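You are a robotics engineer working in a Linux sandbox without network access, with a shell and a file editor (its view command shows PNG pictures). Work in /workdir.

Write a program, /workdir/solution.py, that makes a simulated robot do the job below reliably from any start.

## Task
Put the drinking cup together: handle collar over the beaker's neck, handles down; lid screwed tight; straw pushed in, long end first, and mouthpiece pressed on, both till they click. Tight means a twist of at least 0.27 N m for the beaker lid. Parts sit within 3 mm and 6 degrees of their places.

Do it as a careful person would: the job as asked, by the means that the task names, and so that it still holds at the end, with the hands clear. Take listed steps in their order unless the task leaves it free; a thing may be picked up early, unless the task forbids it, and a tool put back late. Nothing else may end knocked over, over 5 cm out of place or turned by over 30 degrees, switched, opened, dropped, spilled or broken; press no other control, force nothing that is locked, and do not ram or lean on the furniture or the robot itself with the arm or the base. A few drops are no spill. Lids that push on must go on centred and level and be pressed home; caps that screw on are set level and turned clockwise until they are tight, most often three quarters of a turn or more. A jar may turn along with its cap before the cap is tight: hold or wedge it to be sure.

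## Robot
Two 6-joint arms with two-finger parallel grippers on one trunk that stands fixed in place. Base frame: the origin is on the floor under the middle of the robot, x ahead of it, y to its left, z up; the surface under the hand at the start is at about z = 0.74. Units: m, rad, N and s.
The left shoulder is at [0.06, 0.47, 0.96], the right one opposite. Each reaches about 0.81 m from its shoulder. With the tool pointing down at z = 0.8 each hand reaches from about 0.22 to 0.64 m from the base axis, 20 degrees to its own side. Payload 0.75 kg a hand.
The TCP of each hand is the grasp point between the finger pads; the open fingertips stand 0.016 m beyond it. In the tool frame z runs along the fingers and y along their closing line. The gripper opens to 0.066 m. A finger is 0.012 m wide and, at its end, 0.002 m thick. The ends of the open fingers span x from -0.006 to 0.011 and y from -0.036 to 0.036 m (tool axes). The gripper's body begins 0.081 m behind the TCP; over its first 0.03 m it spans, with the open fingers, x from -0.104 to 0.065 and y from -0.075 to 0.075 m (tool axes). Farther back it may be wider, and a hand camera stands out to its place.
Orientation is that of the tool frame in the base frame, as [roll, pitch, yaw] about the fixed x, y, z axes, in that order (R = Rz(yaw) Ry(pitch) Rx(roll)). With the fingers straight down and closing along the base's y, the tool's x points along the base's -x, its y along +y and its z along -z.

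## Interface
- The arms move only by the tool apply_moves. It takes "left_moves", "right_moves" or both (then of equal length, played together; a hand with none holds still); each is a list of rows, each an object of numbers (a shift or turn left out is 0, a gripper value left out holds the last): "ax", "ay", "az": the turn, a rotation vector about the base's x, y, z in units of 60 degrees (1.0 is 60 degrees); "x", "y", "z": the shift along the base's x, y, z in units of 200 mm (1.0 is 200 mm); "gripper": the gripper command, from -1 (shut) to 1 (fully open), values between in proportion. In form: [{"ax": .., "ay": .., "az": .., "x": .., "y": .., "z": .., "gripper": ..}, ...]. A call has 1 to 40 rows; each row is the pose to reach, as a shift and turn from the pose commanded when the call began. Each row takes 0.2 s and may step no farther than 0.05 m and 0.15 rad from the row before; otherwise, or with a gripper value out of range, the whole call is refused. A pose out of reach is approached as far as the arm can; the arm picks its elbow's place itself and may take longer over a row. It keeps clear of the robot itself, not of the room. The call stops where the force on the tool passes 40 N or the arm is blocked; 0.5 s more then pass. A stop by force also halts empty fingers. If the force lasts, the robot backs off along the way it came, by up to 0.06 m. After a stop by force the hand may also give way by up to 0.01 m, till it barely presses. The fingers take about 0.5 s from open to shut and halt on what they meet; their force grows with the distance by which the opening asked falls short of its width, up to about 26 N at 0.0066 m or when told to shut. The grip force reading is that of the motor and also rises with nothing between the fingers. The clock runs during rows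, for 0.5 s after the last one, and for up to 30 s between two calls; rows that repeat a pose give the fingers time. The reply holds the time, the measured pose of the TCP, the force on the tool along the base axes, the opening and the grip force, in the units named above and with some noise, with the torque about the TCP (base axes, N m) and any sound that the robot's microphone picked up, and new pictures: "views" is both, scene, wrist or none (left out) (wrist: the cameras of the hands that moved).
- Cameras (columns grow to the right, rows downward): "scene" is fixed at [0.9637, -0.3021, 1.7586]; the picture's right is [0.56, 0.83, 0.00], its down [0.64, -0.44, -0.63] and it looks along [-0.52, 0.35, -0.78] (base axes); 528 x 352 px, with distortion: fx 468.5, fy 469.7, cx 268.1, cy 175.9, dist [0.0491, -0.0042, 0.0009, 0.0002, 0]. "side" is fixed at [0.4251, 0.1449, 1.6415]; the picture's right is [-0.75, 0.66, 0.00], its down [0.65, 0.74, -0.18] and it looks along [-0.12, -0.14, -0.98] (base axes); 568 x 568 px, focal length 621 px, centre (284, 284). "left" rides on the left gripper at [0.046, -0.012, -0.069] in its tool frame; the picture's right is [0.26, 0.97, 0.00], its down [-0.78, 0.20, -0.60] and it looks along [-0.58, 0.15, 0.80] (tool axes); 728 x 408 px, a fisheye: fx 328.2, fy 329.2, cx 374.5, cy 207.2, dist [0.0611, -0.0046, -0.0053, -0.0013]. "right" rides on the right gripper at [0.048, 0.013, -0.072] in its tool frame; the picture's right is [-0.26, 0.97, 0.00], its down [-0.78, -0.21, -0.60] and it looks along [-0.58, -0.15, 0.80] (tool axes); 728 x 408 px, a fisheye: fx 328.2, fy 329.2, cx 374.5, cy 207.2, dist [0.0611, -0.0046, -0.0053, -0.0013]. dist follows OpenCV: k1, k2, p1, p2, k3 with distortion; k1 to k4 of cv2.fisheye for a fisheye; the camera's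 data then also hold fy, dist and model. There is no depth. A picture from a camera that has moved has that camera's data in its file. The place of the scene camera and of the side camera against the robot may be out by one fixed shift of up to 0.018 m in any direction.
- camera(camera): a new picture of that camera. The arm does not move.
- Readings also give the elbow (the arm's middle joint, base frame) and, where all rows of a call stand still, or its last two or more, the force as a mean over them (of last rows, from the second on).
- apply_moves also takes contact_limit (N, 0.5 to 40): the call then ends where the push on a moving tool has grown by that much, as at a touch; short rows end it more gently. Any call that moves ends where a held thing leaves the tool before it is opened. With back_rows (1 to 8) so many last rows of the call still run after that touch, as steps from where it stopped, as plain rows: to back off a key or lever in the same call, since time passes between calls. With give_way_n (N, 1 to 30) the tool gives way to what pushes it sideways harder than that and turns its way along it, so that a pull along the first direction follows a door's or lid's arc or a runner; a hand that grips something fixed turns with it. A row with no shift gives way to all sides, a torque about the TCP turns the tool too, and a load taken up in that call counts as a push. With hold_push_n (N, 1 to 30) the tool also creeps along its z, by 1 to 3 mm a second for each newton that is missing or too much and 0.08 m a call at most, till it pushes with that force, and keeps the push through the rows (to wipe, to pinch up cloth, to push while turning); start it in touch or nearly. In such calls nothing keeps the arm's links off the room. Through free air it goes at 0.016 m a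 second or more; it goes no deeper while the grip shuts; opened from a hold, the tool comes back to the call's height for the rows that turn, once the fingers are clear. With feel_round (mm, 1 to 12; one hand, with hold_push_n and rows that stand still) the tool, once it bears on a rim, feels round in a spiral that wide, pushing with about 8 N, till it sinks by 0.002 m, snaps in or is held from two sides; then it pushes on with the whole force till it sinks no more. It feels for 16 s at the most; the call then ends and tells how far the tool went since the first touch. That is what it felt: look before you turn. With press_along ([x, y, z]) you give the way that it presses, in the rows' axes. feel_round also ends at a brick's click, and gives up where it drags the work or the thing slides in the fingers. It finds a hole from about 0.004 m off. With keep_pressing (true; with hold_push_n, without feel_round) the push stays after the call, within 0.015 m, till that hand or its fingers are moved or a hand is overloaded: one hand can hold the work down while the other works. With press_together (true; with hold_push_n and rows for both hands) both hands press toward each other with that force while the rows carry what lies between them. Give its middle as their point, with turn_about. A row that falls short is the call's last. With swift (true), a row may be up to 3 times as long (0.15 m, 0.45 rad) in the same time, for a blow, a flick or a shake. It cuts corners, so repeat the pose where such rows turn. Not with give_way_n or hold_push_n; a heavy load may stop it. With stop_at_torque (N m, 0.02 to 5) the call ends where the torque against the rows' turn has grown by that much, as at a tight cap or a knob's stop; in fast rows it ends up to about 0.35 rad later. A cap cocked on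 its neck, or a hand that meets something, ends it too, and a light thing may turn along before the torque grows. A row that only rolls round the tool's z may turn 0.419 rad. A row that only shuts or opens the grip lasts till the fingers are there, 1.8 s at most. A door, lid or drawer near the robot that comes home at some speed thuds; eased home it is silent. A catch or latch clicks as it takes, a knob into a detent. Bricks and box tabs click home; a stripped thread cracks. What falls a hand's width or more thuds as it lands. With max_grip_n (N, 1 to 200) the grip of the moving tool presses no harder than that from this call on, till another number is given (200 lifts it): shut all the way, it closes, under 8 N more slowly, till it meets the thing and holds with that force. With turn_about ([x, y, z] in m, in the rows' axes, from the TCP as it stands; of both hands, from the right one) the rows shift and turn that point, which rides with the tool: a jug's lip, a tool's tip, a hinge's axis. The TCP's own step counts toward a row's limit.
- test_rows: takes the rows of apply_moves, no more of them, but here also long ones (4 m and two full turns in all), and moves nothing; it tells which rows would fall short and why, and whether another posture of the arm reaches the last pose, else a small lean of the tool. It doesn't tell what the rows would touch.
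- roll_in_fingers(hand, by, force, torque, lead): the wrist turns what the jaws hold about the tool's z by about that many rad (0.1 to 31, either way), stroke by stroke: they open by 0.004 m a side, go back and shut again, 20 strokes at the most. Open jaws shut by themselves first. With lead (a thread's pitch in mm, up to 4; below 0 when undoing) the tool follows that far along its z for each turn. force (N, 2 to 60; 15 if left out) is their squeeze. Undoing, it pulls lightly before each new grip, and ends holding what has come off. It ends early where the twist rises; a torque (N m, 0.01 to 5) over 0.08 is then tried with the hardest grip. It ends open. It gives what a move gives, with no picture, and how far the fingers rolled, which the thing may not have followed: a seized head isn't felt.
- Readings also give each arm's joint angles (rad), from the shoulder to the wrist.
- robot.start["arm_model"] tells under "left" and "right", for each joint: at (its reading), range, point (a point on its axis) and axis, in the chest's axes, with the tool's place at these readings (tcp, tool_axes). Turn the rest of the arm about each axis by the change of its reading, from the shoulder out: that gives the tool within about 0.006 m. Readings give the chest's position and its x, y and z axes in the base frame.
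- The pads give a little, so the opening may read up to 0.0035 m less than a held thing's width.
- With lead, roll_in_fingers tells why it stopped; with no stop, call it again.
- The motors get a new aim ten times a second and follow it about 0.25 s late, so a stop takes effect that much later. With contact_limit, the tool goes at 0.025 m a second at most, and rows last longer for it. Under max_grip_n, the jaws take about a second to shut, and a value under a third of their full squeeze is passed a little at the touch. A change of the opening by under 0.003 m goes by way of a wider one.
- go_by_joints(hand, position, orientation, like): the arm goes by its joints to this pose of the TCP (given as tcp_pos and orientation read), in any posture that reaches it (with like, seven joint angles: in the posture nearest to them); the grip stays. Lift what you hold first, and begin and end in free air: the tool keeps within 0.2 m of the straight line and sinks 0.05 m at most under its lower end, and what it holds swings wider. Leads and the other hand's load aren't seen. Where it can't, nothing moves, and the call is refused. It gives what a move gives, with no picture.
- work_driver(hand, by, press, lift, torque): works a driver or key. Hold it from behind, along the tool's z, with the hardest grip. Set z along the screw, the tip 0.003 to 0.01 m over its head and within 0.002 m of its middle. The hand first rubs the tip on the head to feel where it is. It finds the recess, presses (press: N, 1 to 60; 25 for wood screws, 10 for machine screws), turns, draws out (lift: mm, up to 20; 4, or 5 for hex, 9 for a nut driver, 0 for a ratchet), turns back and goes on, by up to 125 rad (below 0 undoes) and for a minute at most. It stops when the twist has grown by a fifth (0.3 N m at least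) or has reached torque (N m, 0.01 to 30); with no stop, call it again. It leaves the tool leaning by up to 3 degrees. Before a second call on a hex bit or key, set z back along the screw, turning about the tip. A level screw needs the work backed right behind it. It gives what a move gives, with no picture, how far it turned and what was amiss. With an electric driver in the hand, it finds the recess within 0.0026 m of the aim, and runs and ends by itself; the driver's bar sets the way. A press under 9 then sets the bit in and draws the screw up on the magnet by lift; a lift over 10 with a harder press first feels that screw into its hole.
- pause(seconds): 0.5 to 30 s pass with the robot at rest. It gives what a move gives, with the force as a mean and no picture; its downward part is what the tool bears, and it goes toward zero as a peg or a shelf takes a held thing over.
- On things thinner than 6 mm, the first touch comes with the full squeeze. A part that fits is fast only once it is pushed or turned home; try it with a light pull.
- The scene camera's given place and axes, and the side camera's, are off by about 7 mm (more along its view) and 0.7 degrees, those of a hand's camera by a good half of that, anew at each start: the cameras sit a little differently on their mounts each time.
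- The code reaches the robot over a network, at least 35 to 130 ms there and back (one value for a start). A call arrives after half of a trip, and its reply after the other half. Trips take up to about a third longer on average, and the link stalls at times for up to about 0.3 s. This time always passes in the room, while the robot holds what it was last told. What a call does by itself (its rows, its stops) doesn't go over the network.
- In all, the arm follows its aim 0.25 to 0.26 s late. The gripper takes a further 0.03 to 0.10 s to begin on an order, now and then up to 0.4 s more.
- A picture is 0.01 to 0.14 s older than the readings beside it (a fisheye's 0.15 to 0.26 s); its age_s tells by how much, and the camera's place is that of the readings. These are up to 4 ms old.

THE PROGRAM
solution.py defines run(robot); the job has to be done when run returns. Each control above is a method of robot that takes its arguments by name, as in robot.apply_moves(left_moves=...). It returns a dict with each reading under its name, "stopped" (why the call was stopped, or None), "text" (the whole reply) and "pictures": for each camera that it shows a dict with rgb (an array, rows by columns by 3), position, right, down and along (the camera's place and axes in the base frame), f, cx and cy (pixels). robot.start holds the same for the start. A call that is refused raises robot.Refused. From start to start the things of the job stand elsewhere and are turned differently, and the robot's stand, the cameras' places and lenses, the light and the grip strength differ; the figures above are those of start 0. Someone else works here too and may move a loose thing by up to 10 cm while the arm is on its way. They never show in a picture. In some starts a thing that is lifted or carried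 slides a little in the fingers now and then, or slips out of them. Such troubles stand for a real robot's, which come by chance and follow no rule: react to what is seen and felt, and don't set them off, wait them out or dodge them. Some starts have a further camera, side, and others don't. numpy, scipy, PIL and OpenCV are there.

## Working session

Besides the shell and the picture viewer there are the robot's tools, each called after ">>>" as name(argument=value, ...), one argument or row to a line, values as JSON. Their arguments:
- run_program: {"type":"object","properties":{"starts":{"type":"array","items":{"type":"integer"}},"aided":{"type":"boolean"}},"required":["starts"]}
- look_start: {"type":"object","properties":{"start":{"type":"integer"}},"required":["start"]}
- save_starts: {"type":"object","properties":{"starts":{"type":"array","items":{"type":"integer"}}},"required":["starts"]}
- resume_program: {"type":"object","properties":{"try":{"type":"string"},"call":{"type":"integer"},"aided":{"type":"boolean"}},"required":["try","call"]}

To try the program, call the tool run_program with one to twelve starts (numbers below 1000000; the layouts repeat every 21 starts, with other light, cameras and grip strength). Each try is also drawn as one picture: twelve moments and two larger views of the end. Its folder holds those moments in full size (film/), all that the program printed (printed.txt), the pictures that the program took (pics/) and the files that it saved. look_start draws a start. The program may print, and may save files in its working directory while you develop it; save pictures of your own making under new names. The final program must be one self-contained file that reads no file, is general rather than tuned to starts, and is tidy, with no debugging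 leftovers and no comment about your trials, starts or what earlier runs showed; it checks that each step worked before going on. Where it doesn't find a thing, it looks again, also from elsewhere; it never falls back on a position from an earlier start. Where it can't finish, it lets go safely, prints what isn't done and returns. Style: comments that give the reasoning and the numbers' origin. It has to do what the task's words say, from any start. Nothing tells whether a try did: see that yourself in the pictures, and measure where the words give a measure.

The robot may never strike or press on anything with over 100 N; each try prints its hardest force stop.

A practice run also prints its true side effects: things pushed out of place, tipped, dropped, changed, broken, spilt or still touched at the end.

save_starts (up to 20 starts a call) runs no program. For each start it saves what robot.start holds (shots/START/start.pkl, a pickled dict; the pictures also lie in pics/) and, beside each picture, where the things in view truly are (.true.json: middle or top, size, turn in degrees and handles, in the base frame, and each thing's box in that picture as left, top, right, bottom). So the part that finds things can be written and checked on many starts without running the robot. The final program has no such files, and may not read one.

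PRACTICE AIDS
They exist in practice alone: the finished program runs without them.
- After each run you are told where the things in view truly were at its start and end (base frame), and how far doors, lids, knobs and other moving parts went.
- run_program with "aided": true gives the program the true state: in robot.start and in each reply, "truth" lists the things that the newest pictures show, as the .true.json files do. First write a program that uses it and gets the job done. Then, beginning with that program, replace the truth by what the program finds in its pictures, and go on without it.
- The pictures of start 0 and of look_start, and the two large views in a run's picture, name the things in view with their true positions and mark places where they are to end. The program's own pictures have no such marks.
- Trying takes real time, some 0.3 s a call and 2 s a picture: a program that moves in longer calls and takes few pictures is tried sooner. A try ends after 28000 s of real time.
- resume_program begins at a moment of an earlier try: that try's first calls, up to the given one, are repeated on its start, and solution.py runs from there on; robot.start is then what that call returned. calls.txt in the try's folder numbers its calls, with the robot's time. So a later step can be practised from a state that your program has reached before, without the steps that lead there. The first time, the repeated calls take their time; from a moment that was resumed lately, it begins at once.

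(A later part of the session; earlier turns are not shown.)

```bash
cd /workdir && cat src/35_fingers.py src/40_arm.py
```

```text
# ---------------------------------------------------------------------------------------------
# The fingers as the hand's own camera sees them (tool axes, mm, y counted from the pad).
# Their straight edges were measured in pictures taken at several openings.
# ---------------------------------------------------------------------------------------------

FINGER_EDGES = (((-3.1, 0.6, 13.0), (-17.8, 4.5, -30.0), 30),  # Far edge of the inner face,
                ((-0.8, 0.4, 15.3), (6.3, 0.4, 15.3), 10),  # the tip,
                ((8.2, 2.5, 13.5), (14.9, 17.2, -20.0), 24))  # near edge of the outer face.
# Cross-sections from the tip back: z, least and most x, least and most y.
FINGER_SECTIONS = ((15.3, -2.3, 7.9, 0.4, 1.8), (-22, -15.1, 15.5, 3.6, 18.2), (-31, -18.2, 19.5, 4.4, 30),
                   (-42, -22, 19, 5.3, 34), (-66, -30, 15, 7, 40))


def finger_shape(gap):
    cuts = [np.array([(x, y + gap / MM / 2, z) for x in (x0, x1) for y in (y0, y1)])
            for z, x0, x1, y0, y1 in FINGER_SECTIONS]
    finger = [piece for pair in zip(cuts, cuts[1:]) for piece in sweep(*pair)]
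    return finger + [piece * [1, -1, 1] for piece in finger]


def find_mount(pictures, gaps):
    """The camera's true pose in the tool frame, from the fingers' edges at several openings.

    The given pose is off by several millimetres, more than the open jaws have to spare round
    the lid. Also returns the share of the edges' points that were found."""
    lens = copy.copy(pictures[0])
    lines = [np.linspace(a, b, count) * [1, side, 1] * MM for a, b, count in FINGER_EDGES for side in (1, -1)]
    shut = np.vstack(lines)
    points = np.vstack([shut + np.sign(shut) * EY * gap / 2 for gap in gaps])
    along = np.vstack([np.gradient(line, axis=0) for line in lines] * len(gaps))
    # Dark fingers before a dark table: the logarithm evens the contrast out.
    logs = [np.log(cv2.GaussianBlur(p.rgb.mean(2), (0, 0), 0.8) + 10) for p in pictures]
    slopes = [np.dstack([cv2.Sobel(image, -1, 1, 0), cv2.Sobel(image, -1, 0, 1)]) / 8 for image in logs]

    def layout(view):
        pixels = lens.project(carry(view, points))
        return pixels, unit(lens.project(carry(view, points + along / 10)) - pixels)[:, ::-1] * [1, -1]

    def contrast(pixels, normals):
        """Evidence of an edge across each normal; no single strong edge may outweigh the rest."""
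        found = np.vstack([sample(*pair) for pair in zip(slopes, np.split(pixels, len(gaps)))])
        across = abs((found * normals[:, None]).sum(2))
        askew = abs((found * (normals[:, ::-1] * [1, -1])[:, None]).sum(2))
        clean = np.maximum(across - askew, 0)
        return clean / (clean + 0.04)

    def refined(view):
        lens.carrier, tool = independent((np.eye(4), spread(0, 0), None), (view, spread(3 * MM, 0.3 * DEG), None))
        for reach in (5, 3, 2):
            pixels, normals = layout(tool.pose())
            steps = np.arange(-reach, reach + 0.1, 0.5)
            values = contrast(pixels[:, None] + normals[:, None] * steps[:, None], normals)
            values = cv2.GaussianBlur(values, (5, 1), 0)
            offsets, found = peaks(values, values > 0.15, steps)
            adjust([(lens, tool, points[found], normals[found], (pixels + normals * offsets[:, None])[found], 0.7)],
                   0.5 * reach)
        return values[:, len(steps) // 2].mean(), inverse(tool.pose()), (found & (abs(offsets) < 1)).mean()

    given, lens.mount = inverse(lens.mount), np.eye(4)
    starts = []
    for depth in np.arange(-24, 24.1, 2):
        shifts = np.array(list(itertools.product(*[np.arange(-14, 14.1, 0.7)] * 2, [depth]))) * MM
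        scores = contrast(lens.project(carry(given, points)[:, None] + shifts), layout(given)[1]).mean(0)
        starts.append((scores.max(), shifted(given, shifts[scores.argmax()])))
    starts.sort(key=lambda item: -item[0])
    return max((refined(view) for _, view in starts[:6]), key=lambda item: item[0])[1:]


# ---------------------------------------------------------------------------------------------
# The arms
# ---------------------------------------------------------------------------------------------

class Setback(Exception):
    """A step went wrong; the state has to be looked at anew before it is tried again."""


OPEN = 66 * MM
BLOCKED = 3.5 * MM  # A hand that is free ends less than this above where it was sent.
STILL = 0.0008  # Half a step of the joints' encoders, rad.
# Link lengths and the kink of the upper arm, worked out from robot.start["arm_model"].
UPPER_ARM, FOREARM, HAND, KINK = 0.3059, 0.3, 0.1997, 0.1959
HAND_AXES = np.array([[0, 0, 1], [0, 1, 0], [-1, 0, 0]])  # Of the tool, with the wrist straight.
# How far an arm's truth may lie from its readings: six joint zeros, the pose of its base, the
# pose of its tool. The sizes come from comparing readings with pictures.
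ARM_ERRORS = np.r_[0.02, 0.015, 0.015, 0.05, 0.03, 0.06,
                   [4 * MM] * 3, [0.007] * 3, [0.5 * MM] * 3, [0.004] * 3]
# Rough joint stiffness, N m per rad, from the force readings against the lag behind the command.
STIFFNESS = np.array([100, 260, 240, 80, 70, 9])


class Arm:
    """One arm. Poses that go in and out are true ones, by the errors estimated so far."""

    def __init__(self, robot, name):
        self.robot, self.name = robot, name
        self.side = 1 if name == "right" else -1  # The arms mirror each other.
        model = robot.start["arm_model"][name]
        self.shoulder = np.round(robot.start["chest position"], 2) + model["point"][1]
        self.limits = np.delete(model["range"], 2, axis=0)  # The third joint is a dummy.
        self.errors = np.zeros(len(ARM_ERRORS))
        self.trim = np.zeros((2, 6))  # What this arm's lags differ by from the usual ones.
        self.mount = self.grey = None
        self.heard = ""
        self.read(robot.start)
        self.aim = self.joints.copy()  # The joint angles last commanded.

    def read(self, reply):
        self.reply = reply
        self.heard += "".join(line for line in reply["text"].splitlines() if line.startswith("heard"))
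        self.read_pose = make_pose(reply[self.name + "_tcp_pos"],
                                   Rotation.from_euler("xyz", reply[self.name + "_orientation"]).as_matrix())
        # The pose is given with more digits than the joint angles are.
        self.joints = self.backward(self.read_pose)
        if self.joints is None or min(self.joints[2], self.joints[4]) < 0.15:
            self.joints = np.delete(reply[self.name + "_joint angles"], 2)
        self.gap = reply[self.name + "_finger_gap"]
        self.squeeze = reply[self.name + "_grip_force"]
        self.twist = -self.read_pose[:3, 2] @ reply[self.name + "_wrist_torque"]  # Against turning clockwise.

    def forward(self, q):
        waist = turn(self.side * q[0] * EZ)
        upper = waist @ turn((q[1] + KINK - np.pi / 2) * EY)
        fore = waist @ turn((q[1] + q[2] - np.pi / 2) * EY)
        tool = fore @ turn(self.side * q[3] * EX) @ turn(q[4] * EY) @ turn(self.side * q[5] * EX) @ HAND_AXES
        return make_pose(self.shoulder + UPPER_ARM * upper[:, 0] + FOREARM * fore[:, 0] + HAND * tool[:, 2], tool)

    def backward(self, pose):
        """Joint angles with the elbow up and the wrist bent down, or None if out of reach."""
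        wrist = pose[:3, 3] - HAND * pose[:3, 2] - self.shoulder
        span = norm(wrist)
        if not 0.1 < span < UPPER_ARM + FOREARM:
            return None
        rise = np.arcsin(wrist[2] / span)
        upper = rise + np.arccos((UPPER_ARM ** 2 + span ** 2 - FOREARM ** 2) / (2 * UPPER_ARM * span))
        fore = rise - np.arccos((FOREARM ** 2 + span ** 2 - UPPER_ARM ** 2) / (2 * FOREARM * span))
        m = (turn(bearing(wrist) * EZ) @ turn(-fore * EY)).T @ pose[:3, :3] @ HAND_AXES.T
        return np.array([self.side * bearing(wrist), np.pi / 2 - KINK - upper, upper + KINK - fore,
                         self.side * np.arctan2(m[1, 0], -m[2, 0]), np.arccos(np.clip(m[0, 0], -1, 1)),
                         self.side * np.arctan2(m[0, 1], m[0, 2])])

    def mountings(self, errors):
        """The errors of the base and of the tool as poses, to go before and after the arm's own."""
        base = moved(make_pose(self.shoulder), errors[6:12]) @ make_pose(-self.shoulder)
        return base, moved(np.eye(4), errors[12:])

    def pose_at(self, joints, errors=None):
        errors = self.errors if errors is None else errors
        base, tool = self.mountings(errors)
        return base @ self.forward(joints + errors[:6]) @ tool

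    def pose(self):
        return self.pose_at(self.joints)

    def error_effects(self):
        """How the true pose changes with each of the errors."""
        pose = self.pose()
        return np.array([difference(pose, self.pose_at(self.joints, self.errors + step)) / 1e-5
                         for step in 1e-5 * np.eye(len(self.errors))]).T

    def joints_for(self, pose):
        """The readings at which the tool is truly at `pose`, or None if it can't go there."""
        base, tool = self.mountings(self.errors)
        joints = self.backward(inverse(base) @ pose @ inverse(tool))
        if joints is None:
            return None
        joints = joints - self.errors[:6]
        within = (joints > self.limits[:, 0] + 0.1).all() and (joints < self.limits[:, 1] - 0.1).all()
        # With the elbow or the wrist straight, the arm stalls instead of following its rows.
        return joints if within and joints[2] > 0.35 and joints[4] > 0.15 else None

    def strain(self, pose):
        """0 for an easy pose, growing toward a straight elbow or wrist or a joint's end."""
        q = self.joints_for(pose)
        if q is None:
            return np.inf
        tight = np.maximum([(0.95 - q[2]) / 0.3, (0.55 - q[4]) / 0.2, (q[4] - 1.9) / 0.15,
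                            (abs(q[3]) - 0.6) / 0.9, (abs(q[5]) - 1.6) / 1.0], 0)
        return tight @ tight

    def lags(self, joints):
        """Reading less command for a joint that has moved up (row 0) or down (row 1) its scale.

        Weight and friction, both growing with the arm's reach, as measured on free moves."""
        reach = norm((self.forward(joints)[:3, 3] - self.shoulder)[:2])
        return self.trim + [[-0.002, 0.0065, 0.001, -0.002, 0, -0.002],
                            [0.002, 0.066 * reach, 0.013, 0.002, 0.0035, 0.002]]

    def aims_for(self, path):
        """The commands under which the joints, lagging as they do, pass along `path`."""
        up, down = self.lags(self.joints)
        aims, last, lag = [], self.joints, np.clip(self.joints - self.aim, up - 0.003, down + 0.003)
        for joints in path:
            up, down = self.lags(joints)
            change = joints - last
            moves = abs(change) > STILL
            lag = np.where(moves, np.where(change > 0, up, down), lag)
            last = np.where(moves, joints, last)
            aims.append(joints - lag)
        return aims

    def play(self, aims, opening=None):
        """Commands these joint angles one after another."""
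        fine = [self.aim]
        for aim in aims:
            step = difference(self.forward(fine[-1]), self.forward(aim))
            angle = max(norm(step[3:]), abs(aim - fine[-1]).max())
            count = int(max(norm(step[:3]) / 0.04, angle / 0.12)) + 1  # Under a row's limits.
            fine += list(np.linspace(fine[-1], aim, count + 1)[1:])
        for first in range(1, len(fine), 24):
            origin, rows = self.forward(self.aim), []
            for aim in fine[first:first + 24]:
                step = difference(origin, self.forward(aim)) / np.repeat([0.2, 60 * DEG], 3)
                rows.append(dict(zip(("x", "y", "z", "ax", "ay", "az"), step.tolist())))
                if opening is not None:
                    rows[-1]["gripper"] = float(np.clip(2 * opening / OPEN - 1, -1, 1))
                self.aim = aim
            self.read(self.robot.apply_moves(**{self.name + "_moves": rows}))
            self.check_stop()

    def check_stop(self):
        if self.reply["stopped"] or "out of reach" in self.reply["text"]:
            self.aim = self.slack()
            raise Setback(f"the {self.name} hand fell short: {self.reply['stopped'] or 'out of reach'}")

    def slack(self):
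        """The command under which the arm stays where it is and presses on nothing."""
        return self.joints - self.lags(self.joints).mean(0)

    def follow(self, poses, step):
        """Goes straight from pose to pose, by `step` a row."""
        path = []
        for start, end in zip([self.pose()] + poses, poses):
            way = difference(start, end)
            count = int(max(norm(way[:3]), norm(way[3:]) * 0.12) / step) + 1
            path += [self.joints_for(moved(start, way * (i + 1) / count)) for i in range(count)]
        if path[-1] is None:
            raise Setback(f"the {self.name} hand can't reach that far")
        aims = self.aims_for([joints for joints in path if joints is not None])
        # A joint that reverses overshoots if its command jumps across the friction in one row.
        self.play([(self.aim + aims[0]) / 2] + aims)

    def move(self, target, step=20 * MM):
        """Goes straight toward a pose. Returns how far above it the hand ends."""
        self.follow([target], step)
        return self.pose()[2, 3] - target[2, 3]

    def settle(self, target, point=np.zeros(3), tolerance=0.5 * MM, tries=6):
        """Nudges the free hand until `point` (tool axes) is where `target` has it.

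        The joints stick and slip by about a millimetre, so this may take a few goes; each one
        teaches their friction a little better. Height matters less than the place sideways."""
        for _ in range(tries):
            pose, before = self.pose(), self.joints
            miss = carry(target, point) - carry(pose, point)
            askew = norm(difference(pose, target)[3:])
            if norm(miss * [1, 1, 0.35]) < tolerance and askew < 0.8 * DEG:
                return
            goal = shifted(pose, miss) if askew < 0.4 * DEG else target
            if min(self.move(goal, 8 * MM), -miss[2]) > BLOCKED + 2 * MM:
                raise Setback(f"something is in the way of the {self.name} hand")
            wanted = self.joints_for(goal)
            went = np.array([wanted > before + STILL, wanted < before - STILL])
            limit = np.array([2, 8, 6, 2, 4, 2]) * 0.001  # The spread among arms.
            self.trim = np.clip(self.trim + 0.3 * went * (self.joints - wanted), -limit, limit)

    def swing(self, target=None):
        """Goes by the joints through free air, or with no target stays. Either makes the commanded
        pose known again, which it isn't after a stop."""
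        joints = self.joints if target is None else self.joints_for(target)
        if joints is None:
            raise Setback(f"the {self.name} hand can't reach that far")
        aim = self.slack() if target is None else self.aims_for([joints])[0]
        pose = self.forward(aim)
        try:
            self.read(self.robot.go_by_joints(
                hand=self.name, position=pose[:3, 3].tolist(), like=np.insert(aim, 2, 0).tolist(),
                orientation=Rotation.from_matrix(pose[:3, :3]).as_euler("xyz").tolist()))
        except self.robot.Refused as refusal:
            raise Setback(f"the {self.name} hand can't go there: {refusal}") from None
        self.aim = aim
        self.check_stop()

    def pressing(self, force):
        """The command under which the fingertips press straight down on what they rest on.

        Each joint is led by just the torque that it has to give. A command that merely lay
        deeper would push sideways almost as hard as down, and tip the cup."""
        tips = 8 * MM * EZ
        here = carry(self.pose(), tips)[2]
        levers = np.array([carry(self.pose_at(self.joints + step), tips)[2] - here for step in 1e-5 * np.eye(6)]) / 1e-5
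        return self.joints - self.lags(self.joints)[0] * [0, 1, 1, 0, 0, 0] - force * levers / STIFFNESS

    def jaws(self, opening):
        self.play([self.aim] * 2, opening)

    def down(self, position, tilt=0.0, heading=None):
        """A pose with the fingers down, leaning by `tilt` toward `heading` (default: straight out)."""
        heading = bearing(np.asarray(position) - self.shoulder) if heading is None else heading
        return make_pose(position, turn(heading * EZ) @ turn((np.pi - tilt) * EY))

    def at_height(self, pose, height):
        """The pose brought to this height, leaning outward as far as the reach demands."""
        allowed = min(self.strain(pose), 10)
        pose = shifted(pose, (height - pose[2, 3]) * EZ)
        axis = unit(np.cross(pose[:3, 3] - self.shoulder, EZ))
        leans = [turned(pose, turn(axis * angle * DEG)) for angle in range(0, 50, 5)]
        return leans[np.argmin([max(self.strain(leaning) - allowed, 1) + i / 6 for i, leaning in enumerate(leans)])]

    def lift(self, by):
        self.move(self.at_height(self.pose(), self.pose()[2, 3] + by), 8 * MM)
```

```bash
cd /workdir && cat src/50_world.py src/55_clutter.py
```

```text
# ---------------------------------------------------------------------------------------------
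# What is known of the room
# ---------------------------------------------------------------------------------------------

def root(covariance):
    values, vectors = np.linalg.eigh(covariance)
    return vectors * np.sqrt(np.maximum(values, 0))


def box(x, y, z):
    return bar(list(itertools.product(x, y)), 2, *z)


# The hand behind its fingers (tool axes, mm): rail, bracket, camera and wrist.
HAND_BOXES = (((-45, 35), (-75, 75), (-125, -66)), ((-108, -40), (-28, 28), (-130, -78)),
              ((30, 66), (-30, 30), (-110, -60)), ((-35, 35), (-35, 35), (-230, -125)))
HAND_SHAPE = [piece for limits in HAND_BOXES for piece in box(*limits)]


class World:
    """One Kalman filter over both arms' errors and all things' poses.

    Each picture ties a hand to the things that it shows, and the things stand on a level table
    of known height. So the arms calibrate themselves as they look, and both come to agree on
    where things are."""

    def __init__(self, robot):
        self.robot = robot
        self.arms = {name: Arm(robot, name) for name in ("left", "right")}
        self.poses, self.parents = {}, {}  # A thing rides on the table (None), a hand or a thing.
        self.seen = set()  # In the last look.
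        self.missing = set(SHAPES) - set(IN_HOLDER)  # Not found yet, or not where they should be.
        sizes = {**dict.fromkeys(self.arms, len(ARM_ERRORS)), **dict.fromkeys(SHAPES, 6)}
        ends = np.cumsum(list(sizes.values()))
        self.blocks = {name: slice(end - size, end) for (name, size), end in zip(sizes.items(), ends)}
        self.covariance = np.zeros((ends[-1], ends[-1]))
        for name in self.arms:
            self.covariance[self.blocks[name], self.blocks[name]] = np.diag(ARM_ERRORS ** 2)
        self.clutter = np.empty((0, 3))  # Points on things that have no part in the job.
        self.last_joints = {name: arm.joints for name, arm in self.arms.items()}

    def pose(self, name):
        if name is None:
            return np.eye(4)
        if name in self.arms:
            return self.arms[name].pose()
        return self.pose(self.parents[name]) @ self.poses[name]

    def place(self, name):
        return self.pose(name)[:3, 3]

    def riders(self, name):
        return [rider for rider, parent in self.parents.items() if parent == name]

    def put(self, name, pose, parent, ways):
        """Forgets a thing's past; it is now at `pose` (base frame) and rides on `parent`."""
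        self.poses[name], self.parents[name] = inverse(self.pose(parent)) @ pose, parent
        block = self.blocks[name]
        self.covariance[block] = self.covariance[:, block] = 0
        self.covariance[block, block] = ways @ ways.T
        self.missing.discard(name)

    def loosen(self, name, factor):
        """A thing may have been jolted: by `factor` times what it drifts between two looks."""
        ways = factor * self.drift(name)
        self.covariance[self.blocks[name], self.blocks[name]] += ways @ ways.T

    def drift(self, name):
        if self.parents[name] is None:
            return on_table(0.6 * MM, 0.6 * DEG)
        if self.parents[name] in self.arms:  # It turns about the pads, most easily round their line.
            return spread([0.4 * MM, 0.2 * MM, 0.4 * MM], [0.3 * DEG, 0.7 * DEG, 0.3 * DEG],
                          lever=10 * MM * EZ - self.poses[name][:3, 3])
        return spread(0.15 * MM, [0.3 * DEG, 0.3 * DEG, 1.5 * DEG])

    def note_drops(self):
        """Jaws that have shut on nothing have lost their load."""
        for arm in self.arms.values():
            for name in self.riders(arm.name):
                if arm.gap < 3 * MM:
                    self.put(name, resting(name, self.place(name)), None, on_table(10 * MM, 5 * DEG))
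                    self.missing.add(name)

    def picture(self, arm, data=None):
        data = data or self.robot.camera(camera=arm.name)["pictures"][arm.name]
        blinds = finger_shape(arm.gap)
        for other in self.arms.values():
            if other is not arm:
                relative = inverse(arm.pose()) @ other.pose()
                blinds += [carry(relative, piece) for piece in finger_shape(other.gap) + HAND_SHAPE]
        return Picture(data, None, arm.mount, arm.grey, blinds)

    def fit(self, pictures, names):
        """Fits the named things in the pictures (by hand). Returns the guesses, and how their
        unknowns bear on the filter's state."""
        count = len(self.covariance)
        drifts = np.zeros((count, count))
        for name in self.poses:
            drifts[self.blocks[name], self.blocks[name]] = self.drift(name)
        ways = np.c_[root(self.covariance), drifts]
        unknowns = Unknowns(2 * count, [slice(count + self.blocks[name].start, count + self.blocks[name].stop)
                                        for name in self.poses])
        guesses = {name: Guess(arm.pose(), arm.error_effects() @ ways[self.blocks[name]], unknowns)
                   for name, arm in self.arms.items()}
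        guesses.update({name: Guess(pose, ways[self.blocks[name]], unknowns, name=name)
                        for name, pose in self.poses.items()})
        for name, parent in self.parents.items():
            guesses[name].parent = guesses.get(parent)
        for name, picture in pictures.items():
            picture.carrier = guesses[name]
        shown = [guesses[name] for name in names]
        fit_edges(pictures.values(), shown)
        if any(g.expected >= 20 and g.share() < 0.75 for g in shown):
            # Something is farther off than edges reach: go by the patches of colour first.
            plain = unknowns.values, sum(g.support for g in shown)
            unknowns.values = np.zeros(2 * count)
            fit_blobs(pictures.values(), shown, 50)
            fit_edges(pictures.values(), shown, (14, 9, 9, 5, 3, 2))
            if sum(g.support for g in shown) < plain[1]:
                unknowns.values = plain[0]
                fit_edges(pictures.values(), shown, (5, 3, 2))
        return guesses, ways, unknowns

    def look(self, *arms, data=None):
        """Takes a picture with each of these hands and brings all that they show up to date."""
        for name, arm in self.arms.items():
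            # Play and bending change the errors a little with every move.
            travel = min(norm(arm.joints - self.last_joints[name]), 1.0)
            joints = np.arange(6) + self.blocks[name].start
            self.covariance[joints, joints] += 0.0004 ** 2 + 0.002 ** 2 * travel
            self.last_joints[name] = arm.joints
        self.note_drops()
        pictures = {arm.name: self.picture(arm, data and data[arm.name]) for arm in arms}
        names, searched = set(self.poses), set()
        while True:
            guesses, ways, unknowns = self.fit(pictures, sorted(names))
            wrong = [name for name in names if guesses[name].expected >= 12 and guesses[name].share() < 0.55]
            if wrong:
                # One misplaced thing drags the fit of the others, so drop the worst and fit again.
                worst = min(wrong, key=lambda name: guesses[name].share())
                names.remove(worst)
                vouched_for = any(guesses[rider].support >= 30 and guesses[rider].share() > 0.55
                                  for rider in self.riders(worst))
                if guesses[worst].expected >= 30 and not vouched_for:
                    self.missing.add(worst)
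                continue
            sought = [name for name in SHAPES if name in self.missing - searched]
            searched.update(sought)
            # Finding a thing also finds what rides on it.
            found = [name for name in sought if name in self.missing and self.refind(name, pictures)]
            if not found:
                break
            names.update(found, *map(self.riders, found))
        self.covariance = ways @ unknowns.covariance @ ways.T
        for name, arm in self.arms.items():
            arm.errors = arm.errors + ways[self.blocks[name]] @ unknowns.values
        for name in self.poses:
            self.poses[name] = guesses[name].pose()
        self.seen = {name for name in names if guesses[name].support >= 15}
        self.missing -= self.seen
        return pictures, guesses

    def likely_poses(self, name):
        """Where a missing thing may be other than on the table, as (pose, parent, reach in pixels)."""
        parent = self.parents.get(name)
        if parent in self.arms:  # Turned between the pads.
            hand = self.pose(parent)
            return [(turned(self.pose(name), turn(hand[:3, 1] * angle * DEG), carry(hand, 10 * MM * EZ)), parent, 30)
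                    for angle in range(-90, 91, 5)]
        poses = []
        if name in IN_HOLDER and "holder" in self.poses:
            poses.append((self.pose("holder") @ make_pose(IN_HOLDER[name]), "holder", 5))
        if name in SEAT and name in self.poses and "beaker" in self.poses:
            seat = shifted(self.pose("beaker"), SEAT[name] * EZ)
            poses += [(pose, "beaker", 12) for pose in (all_round(seat, 60)[:30] if name == "collar" else [seat])]
        return poses

    def refind(self, name, pictures):
        """Makes a new guess at a missing thing: at a likely place, or else anywhere on the table."""
        likely = self.likely_poses(name)
        scores = np.zeros(len(likely))
        for picture in pictures.values():
            others = [picture.mask(other) for other in SHAPES if other != name and other != "holder"]
            hidden = np.isfinite(picture.blinds) | np.any(others, axis=0)
            scores = np.maximum(scores, [slide(picture, name, pose, hidden, reach)[1] for pose, _, reach in likely])
        if likely and scores.max() > 0.5:
            pose, parent, _ = likely[scores.argmax()]
            self.put(name, pose, parent, spread(2 * MM, 2 * DEG, lever=middle_of(name, np.eye(4))))
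            self.loosen(name, 5)
            return True
        if self.parents.get(name) in self.arms:
            return False  # The jaws are still on it.
        for picture in pictures.values():
            carrier = picture.carrier
            pose = search(picture, name, root(carrier.ways @ carrier.unknowns.covariance @ carrier.ways.T))
            if pose is not None and name == "holder":
                pose = self.orient_holder(picture, pose)
            if pose is not None:
                self.put(name, pose, None, on_table(20 * MM, 6 * DEG))
                for part, spot in IN_HOLDER.items():
                    if name == "holder" and self.parents.get(part, name) == name:
                        self.put(part, pose @ make_pose(spot), name, spread([0.6 * MM, 0.6 * MM, 0.3 * MM], 1.5 * DEG))
                self.missing -= set(self.riders(name))
                return True
        return False

    def orient_holder(self, picture, pose):
        """The block looks the same turned half round: what stands in it tells which way it is."""
        parts = [part for part in IN_HOLDER if self.parents.get(part, "holder") == "holder"]
        both = [pose, turned(pose, turn(np.pi * EZ))]
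        scores = [sum(slide(picture, part, way @ make_pose(IN_HOLDER[part]), np.isfinite(picture.blinds), 5)[1]
                      for part in parts) for way in both]
        return both[np.argmax(scores)] if not parts or abs(scores[0] - scores[1]) > 0.25 else None


# ---------------------------------------------------------------------------------------------
# Things that share the table and must not be touched
# ---------------------------------------------------------------------------------------------

# A glass tumbler and a steel mug have no colour of their own. They are known by their round
# edges: (radius, height) in mm, the highest first.
VESSELS = (((38.5, 91), (27, 3)), ((36, 174), (39.5, 148)))
BALL = 31 * MM  # Radius of the pink balls.
CELL = 1.5 * MM
GRID = np.moveaxis(np.mgrid[0.25:0.75:CELL, -0.5:0.5:CELL], 0, -1)


def ring_evidence(picture, radius, height):
    """For a level ring round each point of GRID: how much of it lies along edges, and how much is in view."""
    pixels = picture.pixel(np.insert(GRID, 2, TABLE + height, axis=-1))
    hidden = cv2.dilate(np.isfinite(picture.blinds).astype(np.uint8), np.ones((9, 9)))
    shown = picture.within(pixels, 3) & (sample(hidden, pixels) == 0)
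    level = sample(np.log(cv2.GaussianBlur(picture.rgb.mean(2), (0, 0), 0.7) + 10), pixels)
    slope = (cv2.Scharr(level, -1, 1, 0) + 1j * cv2.Scharr(level, -1, 0, 1)) / 32
    # Squared, an edge from light to dark is the same as one from dark to light.
    edges = shown * gaussian_filter(slope ** 2, 0.8) / (gaussian_filter(abs(slope) ** 2, 0.8) + 0.05 ** 2)
    steps = np.arange(-32, 33) * CELL
    offsets = steps + 1j * steps[:, None]
    ring = np.exp(-((abs(offsets) - radius) / (2.5 * MM)) ** 2)
    ring /= ring.sum()
    radial = ring * np.exp(2j * np.angle(offsets))
    return (cv2.filter2D(edges.real, -1, radial.real) + cv2.filter2D(edges.imag, -1, radial.imag),
            cv2.filter2D(shown.astype(np.float32), -1, ring))


def vessel_scores(pictures, rings):
    found, shown = np.sum([ring_evidence(picture, r * MM, z * MM) for picture in pictures for r, z in rings], axis=0)
    return found / (shown + 0.5 * len(rings))


def find_balls(pictures):
    """The middles of the balls, each from the picture that shows it most fully."""
    sightings = []
    for picture in pictures:
        _, _, stats, centres = cv2.connectedComponentsWithStats(picture.mask("ball").astype(np.uint8))
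        for area, centre in zip(stats[1:, cv2.CC_STAT_AREA], centres[1:]):
            middle = picture.point_at_height(centre, TABLE + BALL + 1 * MM)
            full = np.pi * (picture.focal[0] * BALL / norm(middle - picture.camera()[:3, 3])) ** 2
            if 0.35 < area / full < 1.5 and on_work_area(middle):
                sightings.append((abs(area / full - 1), middle))
    balls = []
    for _, middle in sorted(sightings, key=lambda item: item[0]):
        if all(norm(middle - ball) > 1.3 * BALL for ball in balls):
            balls.append(middle)
    return balls


def find_clutter(world, pictures):
    """Points on the vessels and balls that these pictures show."""
    known = [name for name in world.poses if name not in world.missing]
    for picture in pictures:
        balls = cv2.morphologyEx(picture.mask("ball").astype(np.uint8), cv2.MORPH_OPEN, np.ones((7, 7)))
        drawn = [picture.draw(SHAPES[name], picture.seen_from(world.pose(name))) for name in known]
        picture.blinds = np.where(balls, 0, np.min(drawn + [picture.blinds], axis=0))
    free = np.all([norm(GRID - world.place(name)[:2]) > 55 * MM for name in known], axis=0)
    dome = [(BALL / MM * np.sin(a), BALL / MM * np.cos(a)) for a in np.linspace(0.1, 2, 7)]
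    clouds = [np.vstack(lathe(dome)) + middle for middle in find_balls(pictures)]
    for rings in VESSELS:
        scores, top = vessel_scores(pictures, rings) * free, rings[0][1] + 1
        # The table's own mottling stays under 0.15. A close runner-up is kept clear of as well.
        least = max(0.15, 0.8 * scores.max())
        while scores.max() > least:
            place = GRID.reshape(-1, 2)[scores.argmax()]
            clouds.append(np.vstack(lathe([(41, 0), (41, top), (26, top + 1), (11, top + 2)])) + [*place, TABLE])
            scores[norm(GRID - place) < 60 * MM] = 0
    return thinned(np.vstack([world.clutter] + clouds))
```

```bash
cd /workdir && cat src/60_plan.py src/65_hands.py
```

```text
# ---------------------------------------------------------------------------------------------
# Choosing grasps
# ---------------------------------------------------------------------------------------------

def lattice(x, y, z):
    """Points all through a box (limits in mm), about 15 mm apart."""
    return np.array(list(itertools.product(*[np.linspace(a, b, int((b - a) / 15) + 2) for a, b in (x, y, z)]))) * MM


def hand_boxes(gap):
    """The hand with its fingers at this opening, as boxes (tool axes, mm)."""
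    sections = np.array(FINGER_SECTIONS[::-1])
    cuts = np.array([np.interp([-66, -42, -22, -8, 4, 15.3], sections[:, 0], column) for column in sections.T]).T
    return list(HAND_BOXES) + [(back[1:3], np.sort(side * (np.array([front[3], back[4]]) + gap / MM / 2)),
                                (back[0], front[0])) for back, front in zip(cuts, cuts[1:]) for side in (1, -1)]


def clearance(pose, gap, points):
    """The least distance from a hand at `pose` to these points."""
    boxes = np.array(hand_boxes(gap)) * MM
    local = carry(inverse(pose), points)[:, None]
    return norm(np.maximum(np.maximum(boxes[..., 0] - local, local - boxes[..., 1]), 0)).min(initial=1)


def thinned(points):
    return points[np.unique(np.floor(points / (8 * MM)), axis=0, return_index=True)[1]]


BODY_POINTS = np.vstack([lattice(*limits) for limits in HAND_BOXES])
HAND_POINTS = np.vstack([lattice(*limits) for limits in hand_boxes(OPEN)])
CLOUDS = {name: thinned(points) for name, points in POINTS.items()}


class Grasp:
    """A way to hold a thing: `tool` is the tool's pose in the thing's axes.

    The pads close across `width` at `point`, which lies at `pad` in the tool's axes (all mm).
    The closing line is level, square to `yaw`, and the fingers lean about it by `pitch` (degrees).
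    A grasp that is not `final` serves to bring the thing nearer or turn it over, but not to fit it."""

    def __init__(self, point, pad, width, yaw, pitch, final=True):
        rotation = turn(yaw * DEG * EZ) @ turn((np.pi - pitch * DEG) * EY)
        self.tool = make_pose((point - rotation @ pad) * MM, rotation)
        self.width = width * MM
        self.opening = min(self.width + 20 * MM, OPEN)
        # To fit a part, it is best held from above, and so that it lies on the camera's side.
        self.cost = abs(yaw) / 180 + abs(pitch) / 90 if final and abs(pitch) <= 90 else np.inf


ANY_PITCH = range(-165, 181, 15)
# The collar's ring is wider than the jaws open, so it is held across a handle. Where the handles
# lie awkwardly for that, one finger goes into the ring and the other behind a handle.
GRASPS = {
    "beaker": [Grasp((0, 0, 93), (2, 0, 10), 53, 0, pitch) for pitch in range(0, 61, 15)],
    "collar": [Grasp((-49, 0, 56), (2, 0, 6), 22, yaw, pitch) for yaw in (0, 180) for pitch in range(-45, 46, 15)]
    + [Grasp((-61, 0, height), (2, 0, 7), 22, yaw, pitch, final=False)
       for height in (15, 50) for yaw in (0, 180) for pitch in ANY_PITCH]
    + [Grasp((-46.7, 0, 56), (2, 0, 8), 39, yaw, pitch, final=False) for yaw in (90, -90) for pitch in ANY_PITCH]
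    + [Grasp((-61, 0, 30), (2, 0, 8), 10, yaw, pitch, final=False) for yaw in (90, -90) for pitch in ANY_PITCH],
    "lid": [Grasp((0, 0, 11 if abs(pitch) < 90 else 8), (1, 0, 8), 61.8, 0, pitch) for pitch in ANY_PITCH],
    "straw": [Grasp((0, 0, 119), (2.5, 0, 8), 8, 0, pitch) for pitch in range(-90, 91, 10)]
    + [Grasp((0, 0, height), (2.5, 0, 10), 8, 0, pitch, final=False) for height in (30, 70) for pitch in ANY_PITCH],
    "mouthpiece": [Grasp((0, 0, 10), (2.5, 0, 10), 14.8, 0, pitch) for pitch in range(-140, 141, 10)],
}
# Leave out those in which the hand would meet the thing elsewhere than at the pads.
GRASPS = {name: [grasp for grasp in grasps if clearance(grasp.tool, grasp.width + 4 * MM, POINTS[name]) > 1 * MM
                 and clearance(grasp.tool, grasp.opening, POINTS[name]) > 2 * MM] for name, grasps in GRASPS.items()}
# For screwing, the lid's axis is the wrist's, and the fingertips stay 6 mm clear of the collar.
SCREWING = Grasp((0, 0, 13), (0, 0, 8.5), 61.8, 0, 0)
LIFT = 45 * MM  # Takes the fingers off any part, and the straw out of the holder.
AWKWARD = 6  # A plan that costs more has a joint near its end or under a centimetre of room.
BASE_PLATE = lattice((170, 185), (-500, 500), (740, 790))  # Its front edge, with the arms' own margin.

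Plan = namedtuple("Plan", "cost arm grasp start goal fitting")


def points_of(world, names):
    return np.vstack([np.empty((0, 3))] + [carry(world.pose(name), CLOUDS[name]) for name in names])


def obstacles(world, *but):
    """Points on all that stands about, except the named things."""
    carried = [part for arm in world.arms for name in world.riders(arm) for part in [name] + world.riders(name)]
    standing = [name for name in world.poses if name not in (*but, *carried, *world.missing)]
    return np.vstack([BASE_PLATE, world.clutter, points_of(world, standing)])


def tool_for(pose, grasp):
    """The tool's pose on a thing, raised a little if a fingertip would dig into the table."""
    tool = pose @ grasp.tool
    tips = carry(tool, np.array([[-2.3, 0, 15.3], [7.9, 0, 15.3]]) * MM)
    return shifted(tool, max(TABLE + 1 * MM - tips[:, 2].min(), 0) * EZ)


def easiest(arm, grasp, poses, rise, others, support):
    """Of these poses of a thing, the one in which the arm best holds it and lifts it by `rise`.

    The hand is to keep well away from the points `others`, and just clear of those of the `support`."""
    now, options = arm.read_pose[:3, :3], []
    for pose in poses:
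        upward = pose[2, :3] @ grasp.tool[:3, :3]
        if abs(upward[1]) < 0.3 and upward[2] < 0.1:  # Jaws about level, fingers not pointing up.
            tool = tool_for(pose, grasp)
            options.append((max(arm.strain(tool), arm.strain(shifted(tool, rise * EZ))) + 10 * abs(upward[1])
                            + 1.5 * (1 + upward[2]) + 0.1 * (3 - (now * tool[:3, :3]).sum()), pose, tool))
    best = np.inf, None
    for strain, pose, tool in sorted(options, key=lambda option: option[0]):
        if strain >= best[0]:
            break
        room = carry(tool, BODY_POINTS)[:, 2].min() - TABLE
        if room > 3 * MM and clearance(shifted(tool, 4 * MM * EZ), grasp.opening, support) > 3 * MM:
            room = min(room, *[clearance(shifted(tool, up * EZ), grasp.opening, others) for up in (0, rise)])
            cost = strain + max(2.5 - room / (10 * MM), 0) ** 2
            if room > 3 * MM and cost < best[0]:
                best = cost, pose
    return best


def screwing_strain(arm, place):
    return arm.strain(arm.down([place[0], place[1], TABLE + ENTRY["lid"] + 10 * MM + LIFT]))


def elbow_room(points, place):
    """How far from `place` the table is free. Tall things count as nearer, since the hand reaches
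    out over its load."""
    return (norm(points[:, :2] - place[:2]) - 55 * MM * (points[:, 2] > TABLE + 0.14)).min()


def free_spots(world, name):
    """Three places on the table, well apart, that have room for a thing and suit both arms."""
    arms, points = world.arms.values(), obstacles(world, name, *world.riders(name))

    def cost(spot):
        farther_reach = max(norm(spot - arm.shoulder[:2]) for arm in arms)
        return (min(screwing_strain(arm, spot) for arm in arms) + 10 * max(farther_reach - 0.57, 0)
                + 2 * norm(spot - world.place(name)[:2]) + (max(0.1 - elbow_room(points, spot), 0) / 0.02) ** 2)

    spots = []
    for spot in sorted(np.mgrid[0.28:0.47:0.02, -0.2:0.21:0.02].reshape(2, -1).T, key=cost):
        if all(norm(spot - other) > 0.09 for other in spots):
            spots.append(spot)
    return spots[:3]


class Planner:
    """Plans the next move of one thing. Costs are arrays with an entry for each (arm, grasp)."""

    def __init__(self, world, name, held=None):
        self.world, self.name = world, name
        self.holds = list(itertools.product(world.arms.values(), GRASPS[name]))
        self.cup = [part for part in ["beaker"] + world.riders("beaker") if part != name]
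        self.held = held
        if held:  # Then that is the only way to begin.
            self.taking, self.starts = np.r_[np.full(len(self.holds), np.inf), 0], None
            self.holds.append(held)
        else:
            support = {"beaker": self.cup, "holder": ["holder"], None: []}[world.parents[name]]
            self.taking, self.starts = self.rate(look_alikes(name, world.pose(name)), support)

    def others(self, support):
        return obstacles(self.world, self.name, *self.world.riders(self.name), *support)

    def rate(self, poses, support=(), rise=LIFT):
        others = self.others(support)
        others = others[norm(others - poses[0][:3, 3]) < 0.3] if poses else others
        support = points_of(self.world, support)
        costs, poses = zip(*[easiest(arm, grasp, poses, rise, others, support) for arm, grasp in self.holds])
        return np.array(costs), poses

    def roomy(self, poses, support=()):
        tree = KDTree(self.others(support))
        return [pose for pose in poses if tree.query(carry(pose, CLOUDS[self.name]))[0].min() > 12 * MM]

    def cheapest(self, costs, goals, fitting=False):
        i = (self.taking + costs).argmin()
        return Plan(self.taking[i] + costs[i], *self.holds[i], self.starts and self.starts[i], goals[i], fitting)

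    def to_cup(self):
        """Straight to the seat, or if that is awkward, to a stopover from which it is easier."""
        seats = self.roomy(all_round(shifted(self.world.pose("beaker"), SEAT[self.name] * EZ)), self.cup)
        seating, goals = self.rate(seats, self.cup, max(ENTRY[self.name] - SEAT[self.name] + 20 * MM, LIFT))
        seating = seating + [grasp.cost for _, grasp in self.holds]
        direct = self.cheapest(seating, goals, fitting=True)
        if direct.cost < (2 * AWKWARD if self.held else AWKWARD):
            return direct
        return min(direct, self.to_table(seating), key=lambda option: option.cost)

    def to_table(self, seating=0):
        """To a free spot, in the pose from which the thing is best taken on to its seat."""
        options = []
        for rank, spot in enumerate(free_spots(self.world, self.name)):
            for stop in itertools.chain(*all_rests(self.name, spot, 30)):
                costs, goals = self.rate(self.roomy(look_alikes(self.name, stop)))
                onward = min((costs + seating).min(), 5 * AWKWARD)  # At worst by a further stopover.
                options.append(self.cheapest(costs + onward + rank + lean(stop), goals))
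        return min(options, key=lambda option: option.cost)


# ---------------------------------------------------------------------------------------------
# Moving about, looking and handling
# ---------------------------------------------------------------------------------------------

# Places (x, distance to the hand's own side) that, looked at in turn, cover the work area.
SURVEY = ((0.42, 0.05), (0.55, 0.0), (0.5, 0.28), (0.3, 0.2))


class Hands:
    """What both hands do whatever the part."""

    def __init__(self, robot):
        self.robot = robot
        self.world = World(robot)
        self.arms = list(self.world.arms.values())
        self.grasp = None  # Of the thing that is in a hand.
        self.surveyed = False

    def other(self, arm):
        return self.arms[1 - self.arms.index(arm)]

    def way(self, arm, target):
        """Poses that lead to the target over all that stands between. A load is carried no higher
        than it has to be, so that it falls little if it slips."""
        world, start, end = self.world, arm.pose(), arm.joints_for(target)
        if end is None:
            raise Setback(f"the {arm.name} hand can't reach that far")
        points = obstacles(world)
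        tree = KDTree(points)
        carried = [part for name in world.riders(arm.name) for part in [name] + world.riders(name)]
        load = np.vstack([15 * MM * EZ, carry(inverse(start), points_of(world, carried))])

        def lowest(pose, floor):
            for height in np.arange(floor, max(floor + 0.1, TABLE + 0.4), 15 * MM):
                there = arm.at_height(pose, height)
                near = points[norm(points - there[:3, 3]) < 0.28]
                # The arm strays by a centimetre on its way, and things are known to about another.
                if min(clearance(there, arm.gap, near), tree.query(carry(there, load))[0].min(),
                       carry(there, np.vstack([load, BODY_POINTS]))[:, 2].min() - TABLE) > 25 * MM:
                    return height
            raise Setback(f"the {arm.name} hand finds no clear way")

        count = int(max(norm((target - start)[:2, 3]) / (25 * MM), abs(end - arm.joints).max() / 0.2)) + 2
        poses = [arm.pose_at(joints) for joints in np.linspace(arm.joints, end, count)]
        floors = np.linspace(start[2, 3], target[2, 3], count)
        needed = maximum_filter([lowest(pose, floors.min() if carried else floor) for pose, floor in zip(poses, floors)], 3)
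        heights = np.minimum(np.maximum.accumulate(needed), np.maximum.accumulate(needed[::-1])[::-1])
        return [arm.at_height(*pair) for pair in zip(poses, heights)] + [target]

    def travel(self, arm, target, may_ask=True):
        """Goes to a pose; the other hand makes way if it has to."""
        other = self.other(arm)
        other_hand = carry(other.pose(), HAND_POINTS)
        way = self.way(arm, target)
        swept = way + [shifted(pose, -0.1 * EZ) for pose in way]  # Where its load hangs, or it goes next.
        if may_ask and min(clearance(pose, OPEN, other_hand) for pose in swept) < 35 * MM:
            self.park(other)
        arm.follow(way, 35 * MM)

    def park(self, arm):
        self.travel(arm, arm.down([0.3, -0.3 * arm.side, TABLE + 0.28], 10 * DEG), may_ask=False)

    def watch(self, arm, point, avoid=(), distance=0.2, tilt=30):
        """Aims a hand's camera at a point, if it can from about that distance and with that lean
        (degrees), and clear of the poses `avoid` that the other hand is going to take."""
        points = np.vstack([obstacles(self.world)] + [carry(pose, HAND_POINTS) for pose in avoid])
        views = []
        for farther, leaning, aside in itertools.product(np.arange(0, 0.22, 0.03), (-15, 0, 15, 30), (0, -25, 25)):
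            pose = arm.down(point, leaning * DEG, bearing(point - arm.shoulder) + aside * DEG)
            pose = shifted(pose, point - carry(pose @ arm.mount, (distance + farther) * EZ))
            views.append((arm.strain(pose) + farther / 0.1 + abs(aside) / 100 + abs(leaning - tilt) / 40, pose))
        for cost, pose in sorted(views, key=lambda view: view[0]):
            hand = carry(pose, HAND_POINTS)
            # The robot's trunk and base plate end at about x = 0.17.
            clear_of_robot = (hand[:, 0] > 0.19 - 0.5 * np.maximum(abs(hand[:, 1]) - 0.1, 0)).all()
            if cost < 12 and clear_of_robot and hand[:, 2].min() > TABLE + 0.11 and clearance(pose, OPEN, points) > 0.04:
                self.travel(arm, pose, may_ask=not len(avoid))
                return True
        return False

    def view(self, arm, place):
        """Looks down on a place on the table, and on what lies around it."""
        if self.watch(arm, np.array([place[0], place[1], TABLE + 0.08]), distance=0.32, tilt=0):
            return self.world.look(arm)[0][arm.name]
        return None

    def calibrate(self, arm):
        """Finds where the hand's camera truly sits, and the colour that grey has in its pictures."""
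        first = self.robot.start["pictures"][arm.name]
        axes = Rotation.from_matrix(np.c_[first["right"], first["down"], first["along"]]).as_matrix()
        given = inverse(arm.read_pose) @ make_pose(first["position"], axes)
        shots, gaps = [first], [arm.gap]
        for place in ([0.27, -0.12 * arm.side, TABLE + 0.29], [0.3, -0.25 * arm.side, TABLE + 0.29]):
            arm.swing(arm.down(place, 0, 0.3 * arm.side))
            for opening in (8 * MM, 35 * MM, OPEN):
                arm.jaws(opening)
                shots.append(self.robot.camera(camera=arm.name)["pictures"][arm.name])
                gaps.append(arm.gap)
            arm.grey = np.median(shots[-1]["rgb"][:200, 150:550].reshape(-1, 3), 0)  # Mostly table.
            arm.mount, share = find_mount([Picture(shot, None, given, arm.grey) for shot in shots], gaps)
            if share > 0.55:  # Otherwise the fingers stood out too little: try another background.
                break
        self.world.look(arm, data={arm.name: shots[-1]})

    def survey(self):
        """Looks over the table with both hands, for the parts and for what stands about."""
        views = [(self.view(arm, (x, -y * arm.side)), arm, arm.joints) for arm in self.arms for x, y in SURVEY[1:3]]
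        views = [view for view in views if view[0]]
        for picture, arm, joints in views:  # By now the arms' errors are known better.
            picture.carrier, = independent((arm.pose_at(joints), spread(0, 0), None))
        self.world.clutter = find_clutter(self.world, [view[0] for view in views])
        self.surveyed = True

    def hints(self, name):
        """Places where the fixed cameras show a patch of the thing's colour."""
        for camera in [camera for camera in ("side", "scene") if camera in self.robot.start["pictures"]]:
            data = self.robot.camera(camera=camera)["pictures"][camera]
            pose = make_pose(data["position"], np.c_[data["right"], data["down"], data["along"]])
            grey = np.median(data["rgb"].reshape(-1, 3), 0)
            yield from patches(Picture(data, *independent((pose, spread(0, 0), None)), np.eye(4), grey), name)[:2]

    def find(self, name):
        """Looks for a missing thing: where it last was, where the fixed cameras suggest, then all over."""
        holding = self.world.arms.get(self.world.parents.get(name))
        if holding:  # The jaws are on it, but how it lies in them isn't known.
            self.watch(self.other(holding), holding.pose()[:3, 3], [holding.pose()])
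            self.world.look(*self.arms)
            if name in self.world.missing and self.world.parents[name]:
                self.put_aside(name)
            return
        last = [self.world.place(name)] if name in self.world.poses else []
        everywhere = [(x, y * side) for x, y in SURVEY for side in (1, -1)]
        for place in itertools.chain(last, self.hints(name), everywhere):
            for arm in sorted(self.arms, key=lambda arm: arm.side * place[1]):
                if not self.world.riders(arm.name) and arm.side * place[1] < 0.15:
                    self.view(arm, place)
                if name not in self.world.missing:
                    return
        raise Setback(f"the {name} is nowhere to be seen")

    def grip(self, name, arm, grasp, start):
        """Closes the jaws on a thing, looking again and again on the way, as it may be moved."""
        world = self.world
        planned = world.pose(name)
        facing = inverse(planned) @ start

        def target():
            world.look(arm)
            change = difference(planned, world.pose(name))
            if name not in world.seen or norm(change[:3]) > 25 * MM or norm(change[3:]) > 15 * DEG:
                world.missing |= {name} - world.seen
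                raise Setback(f"the {name} isn't where it was")
            return tool_for(world.pose(name) @ facing, grasp)

        self.travel(arm, shifted(tool_for(start, grasp), LIFT * EZ))
        if abs(arm.gap - grasp.opening) > 2 * MM:
            arm.jaws(grasp.opening)
        arm.move(shifted(target(), 25 * MM * EZ), 8 * MM)
        tool = target()
        arm.settle(shifted(tool, 19 * MM * EZ), tolerance=min((grasp.opening - grasp.width) / 6, 1.5 * MM))
        if arm.move(tool, 5 * MM) > BLOCKED + 1 * MM:
            raise Setback(f"the fingers didn't get round the {name}")
        arm.settle(target(), tolerance=1.2 * MM, tries=3)
        arm.jaws(0)
        # The pads give by up to 3.5 mm; a wider part next to the place aimed at will do as well.
        if not grasp.width - 4.5 * MM < arm.gap < grasp.width + 10 * MM:
            arm.jaws(grasp.opening)
            raise Setback(f"the jaws missed the {name}")
        self.grasp = grasp

    def take(self, name, chosen):
        world, arm = self.world, chosen.arm
        self.grip(name, arm, chosen.grasp, chosen.start)
        pads = 8 * MM * EZ - carry(inverse(arm.pose()), world.place(name))
        world.put(name, world.pose(name), arm.name, spread(1.5 * MM, 2.5 * DEG, lever=pads))
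        arm.move(shifted(arm.pose(), (LIFT - 5 * MM) * EZ), 6 * MM)
        self.look_holding(name, arm)

    def look_holding(self, name, *arms):
        arm = self.world.arms[self.world.parents[name]]
        self.world.look(*arms)
        if name in self.world.missing or self.world.parents[name] != arm.name:
            raise Setback(f"the {name} isn't in the fingers as it was")

    def planner(self, name):
        arm = self.world.arms.get(self.world.parents[name])
        if arm is None:
            return Planner(self.world, name)
        grasp = copy.copy(self.grasp)
        grasp.tool = inverse(self.world.poses[name])
        return Planner(self.world, name, (arm, grasp))

    def let_go(self, arm):
        arm.play([arm.slack()])
        arm.jaws(self.grasp.opening)
        arm.lift(LIFT - 5 * MM)

    def set_down(self, name, goal):
        """Puts what a hand holds on the table, about as `goal` has it."""
        world, arm = self.world, self.world.arms[self.world.parents[name]]
        self.travel(arm, shifted(goal, 30 * MM * EZ) @ inverse(world.poses[name]))
        self.look_holding(name, arm)
        tool = goal @ inverse(world.poses[name])
        arm.settle(shifted(tool, 12 * MM * EZ), tolerance=3 * MM)
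        arm.move(shifted(tool, -2 * MM * EZ), 3 * MM)  # A little too deep, to be sure that it stands.
        world.put(name, goal, None, on_table(3 * MM, 3 * DEG))
        self.let_go(arm)
        world.look(arm)

    def put_aside(self, name):
        """Sets a thing down just as it is held, on a free spot that the hand reaches."""
        world, arm = self.world, self.world.arms[self.world.parents[name]]
        pose = world.pose(name)
        drop = carry(pose, POINTS[name])[:, 2].min() - TABLE
        shifts = [np.r_[spot - pose[:2, 3], -drop] for spot in free_spots(world, name)]
        self.set_down(name, shifted(pose, min(shifts, key=lambda shift: arm.strain(shifted(arm.pose(), shift)))))
```

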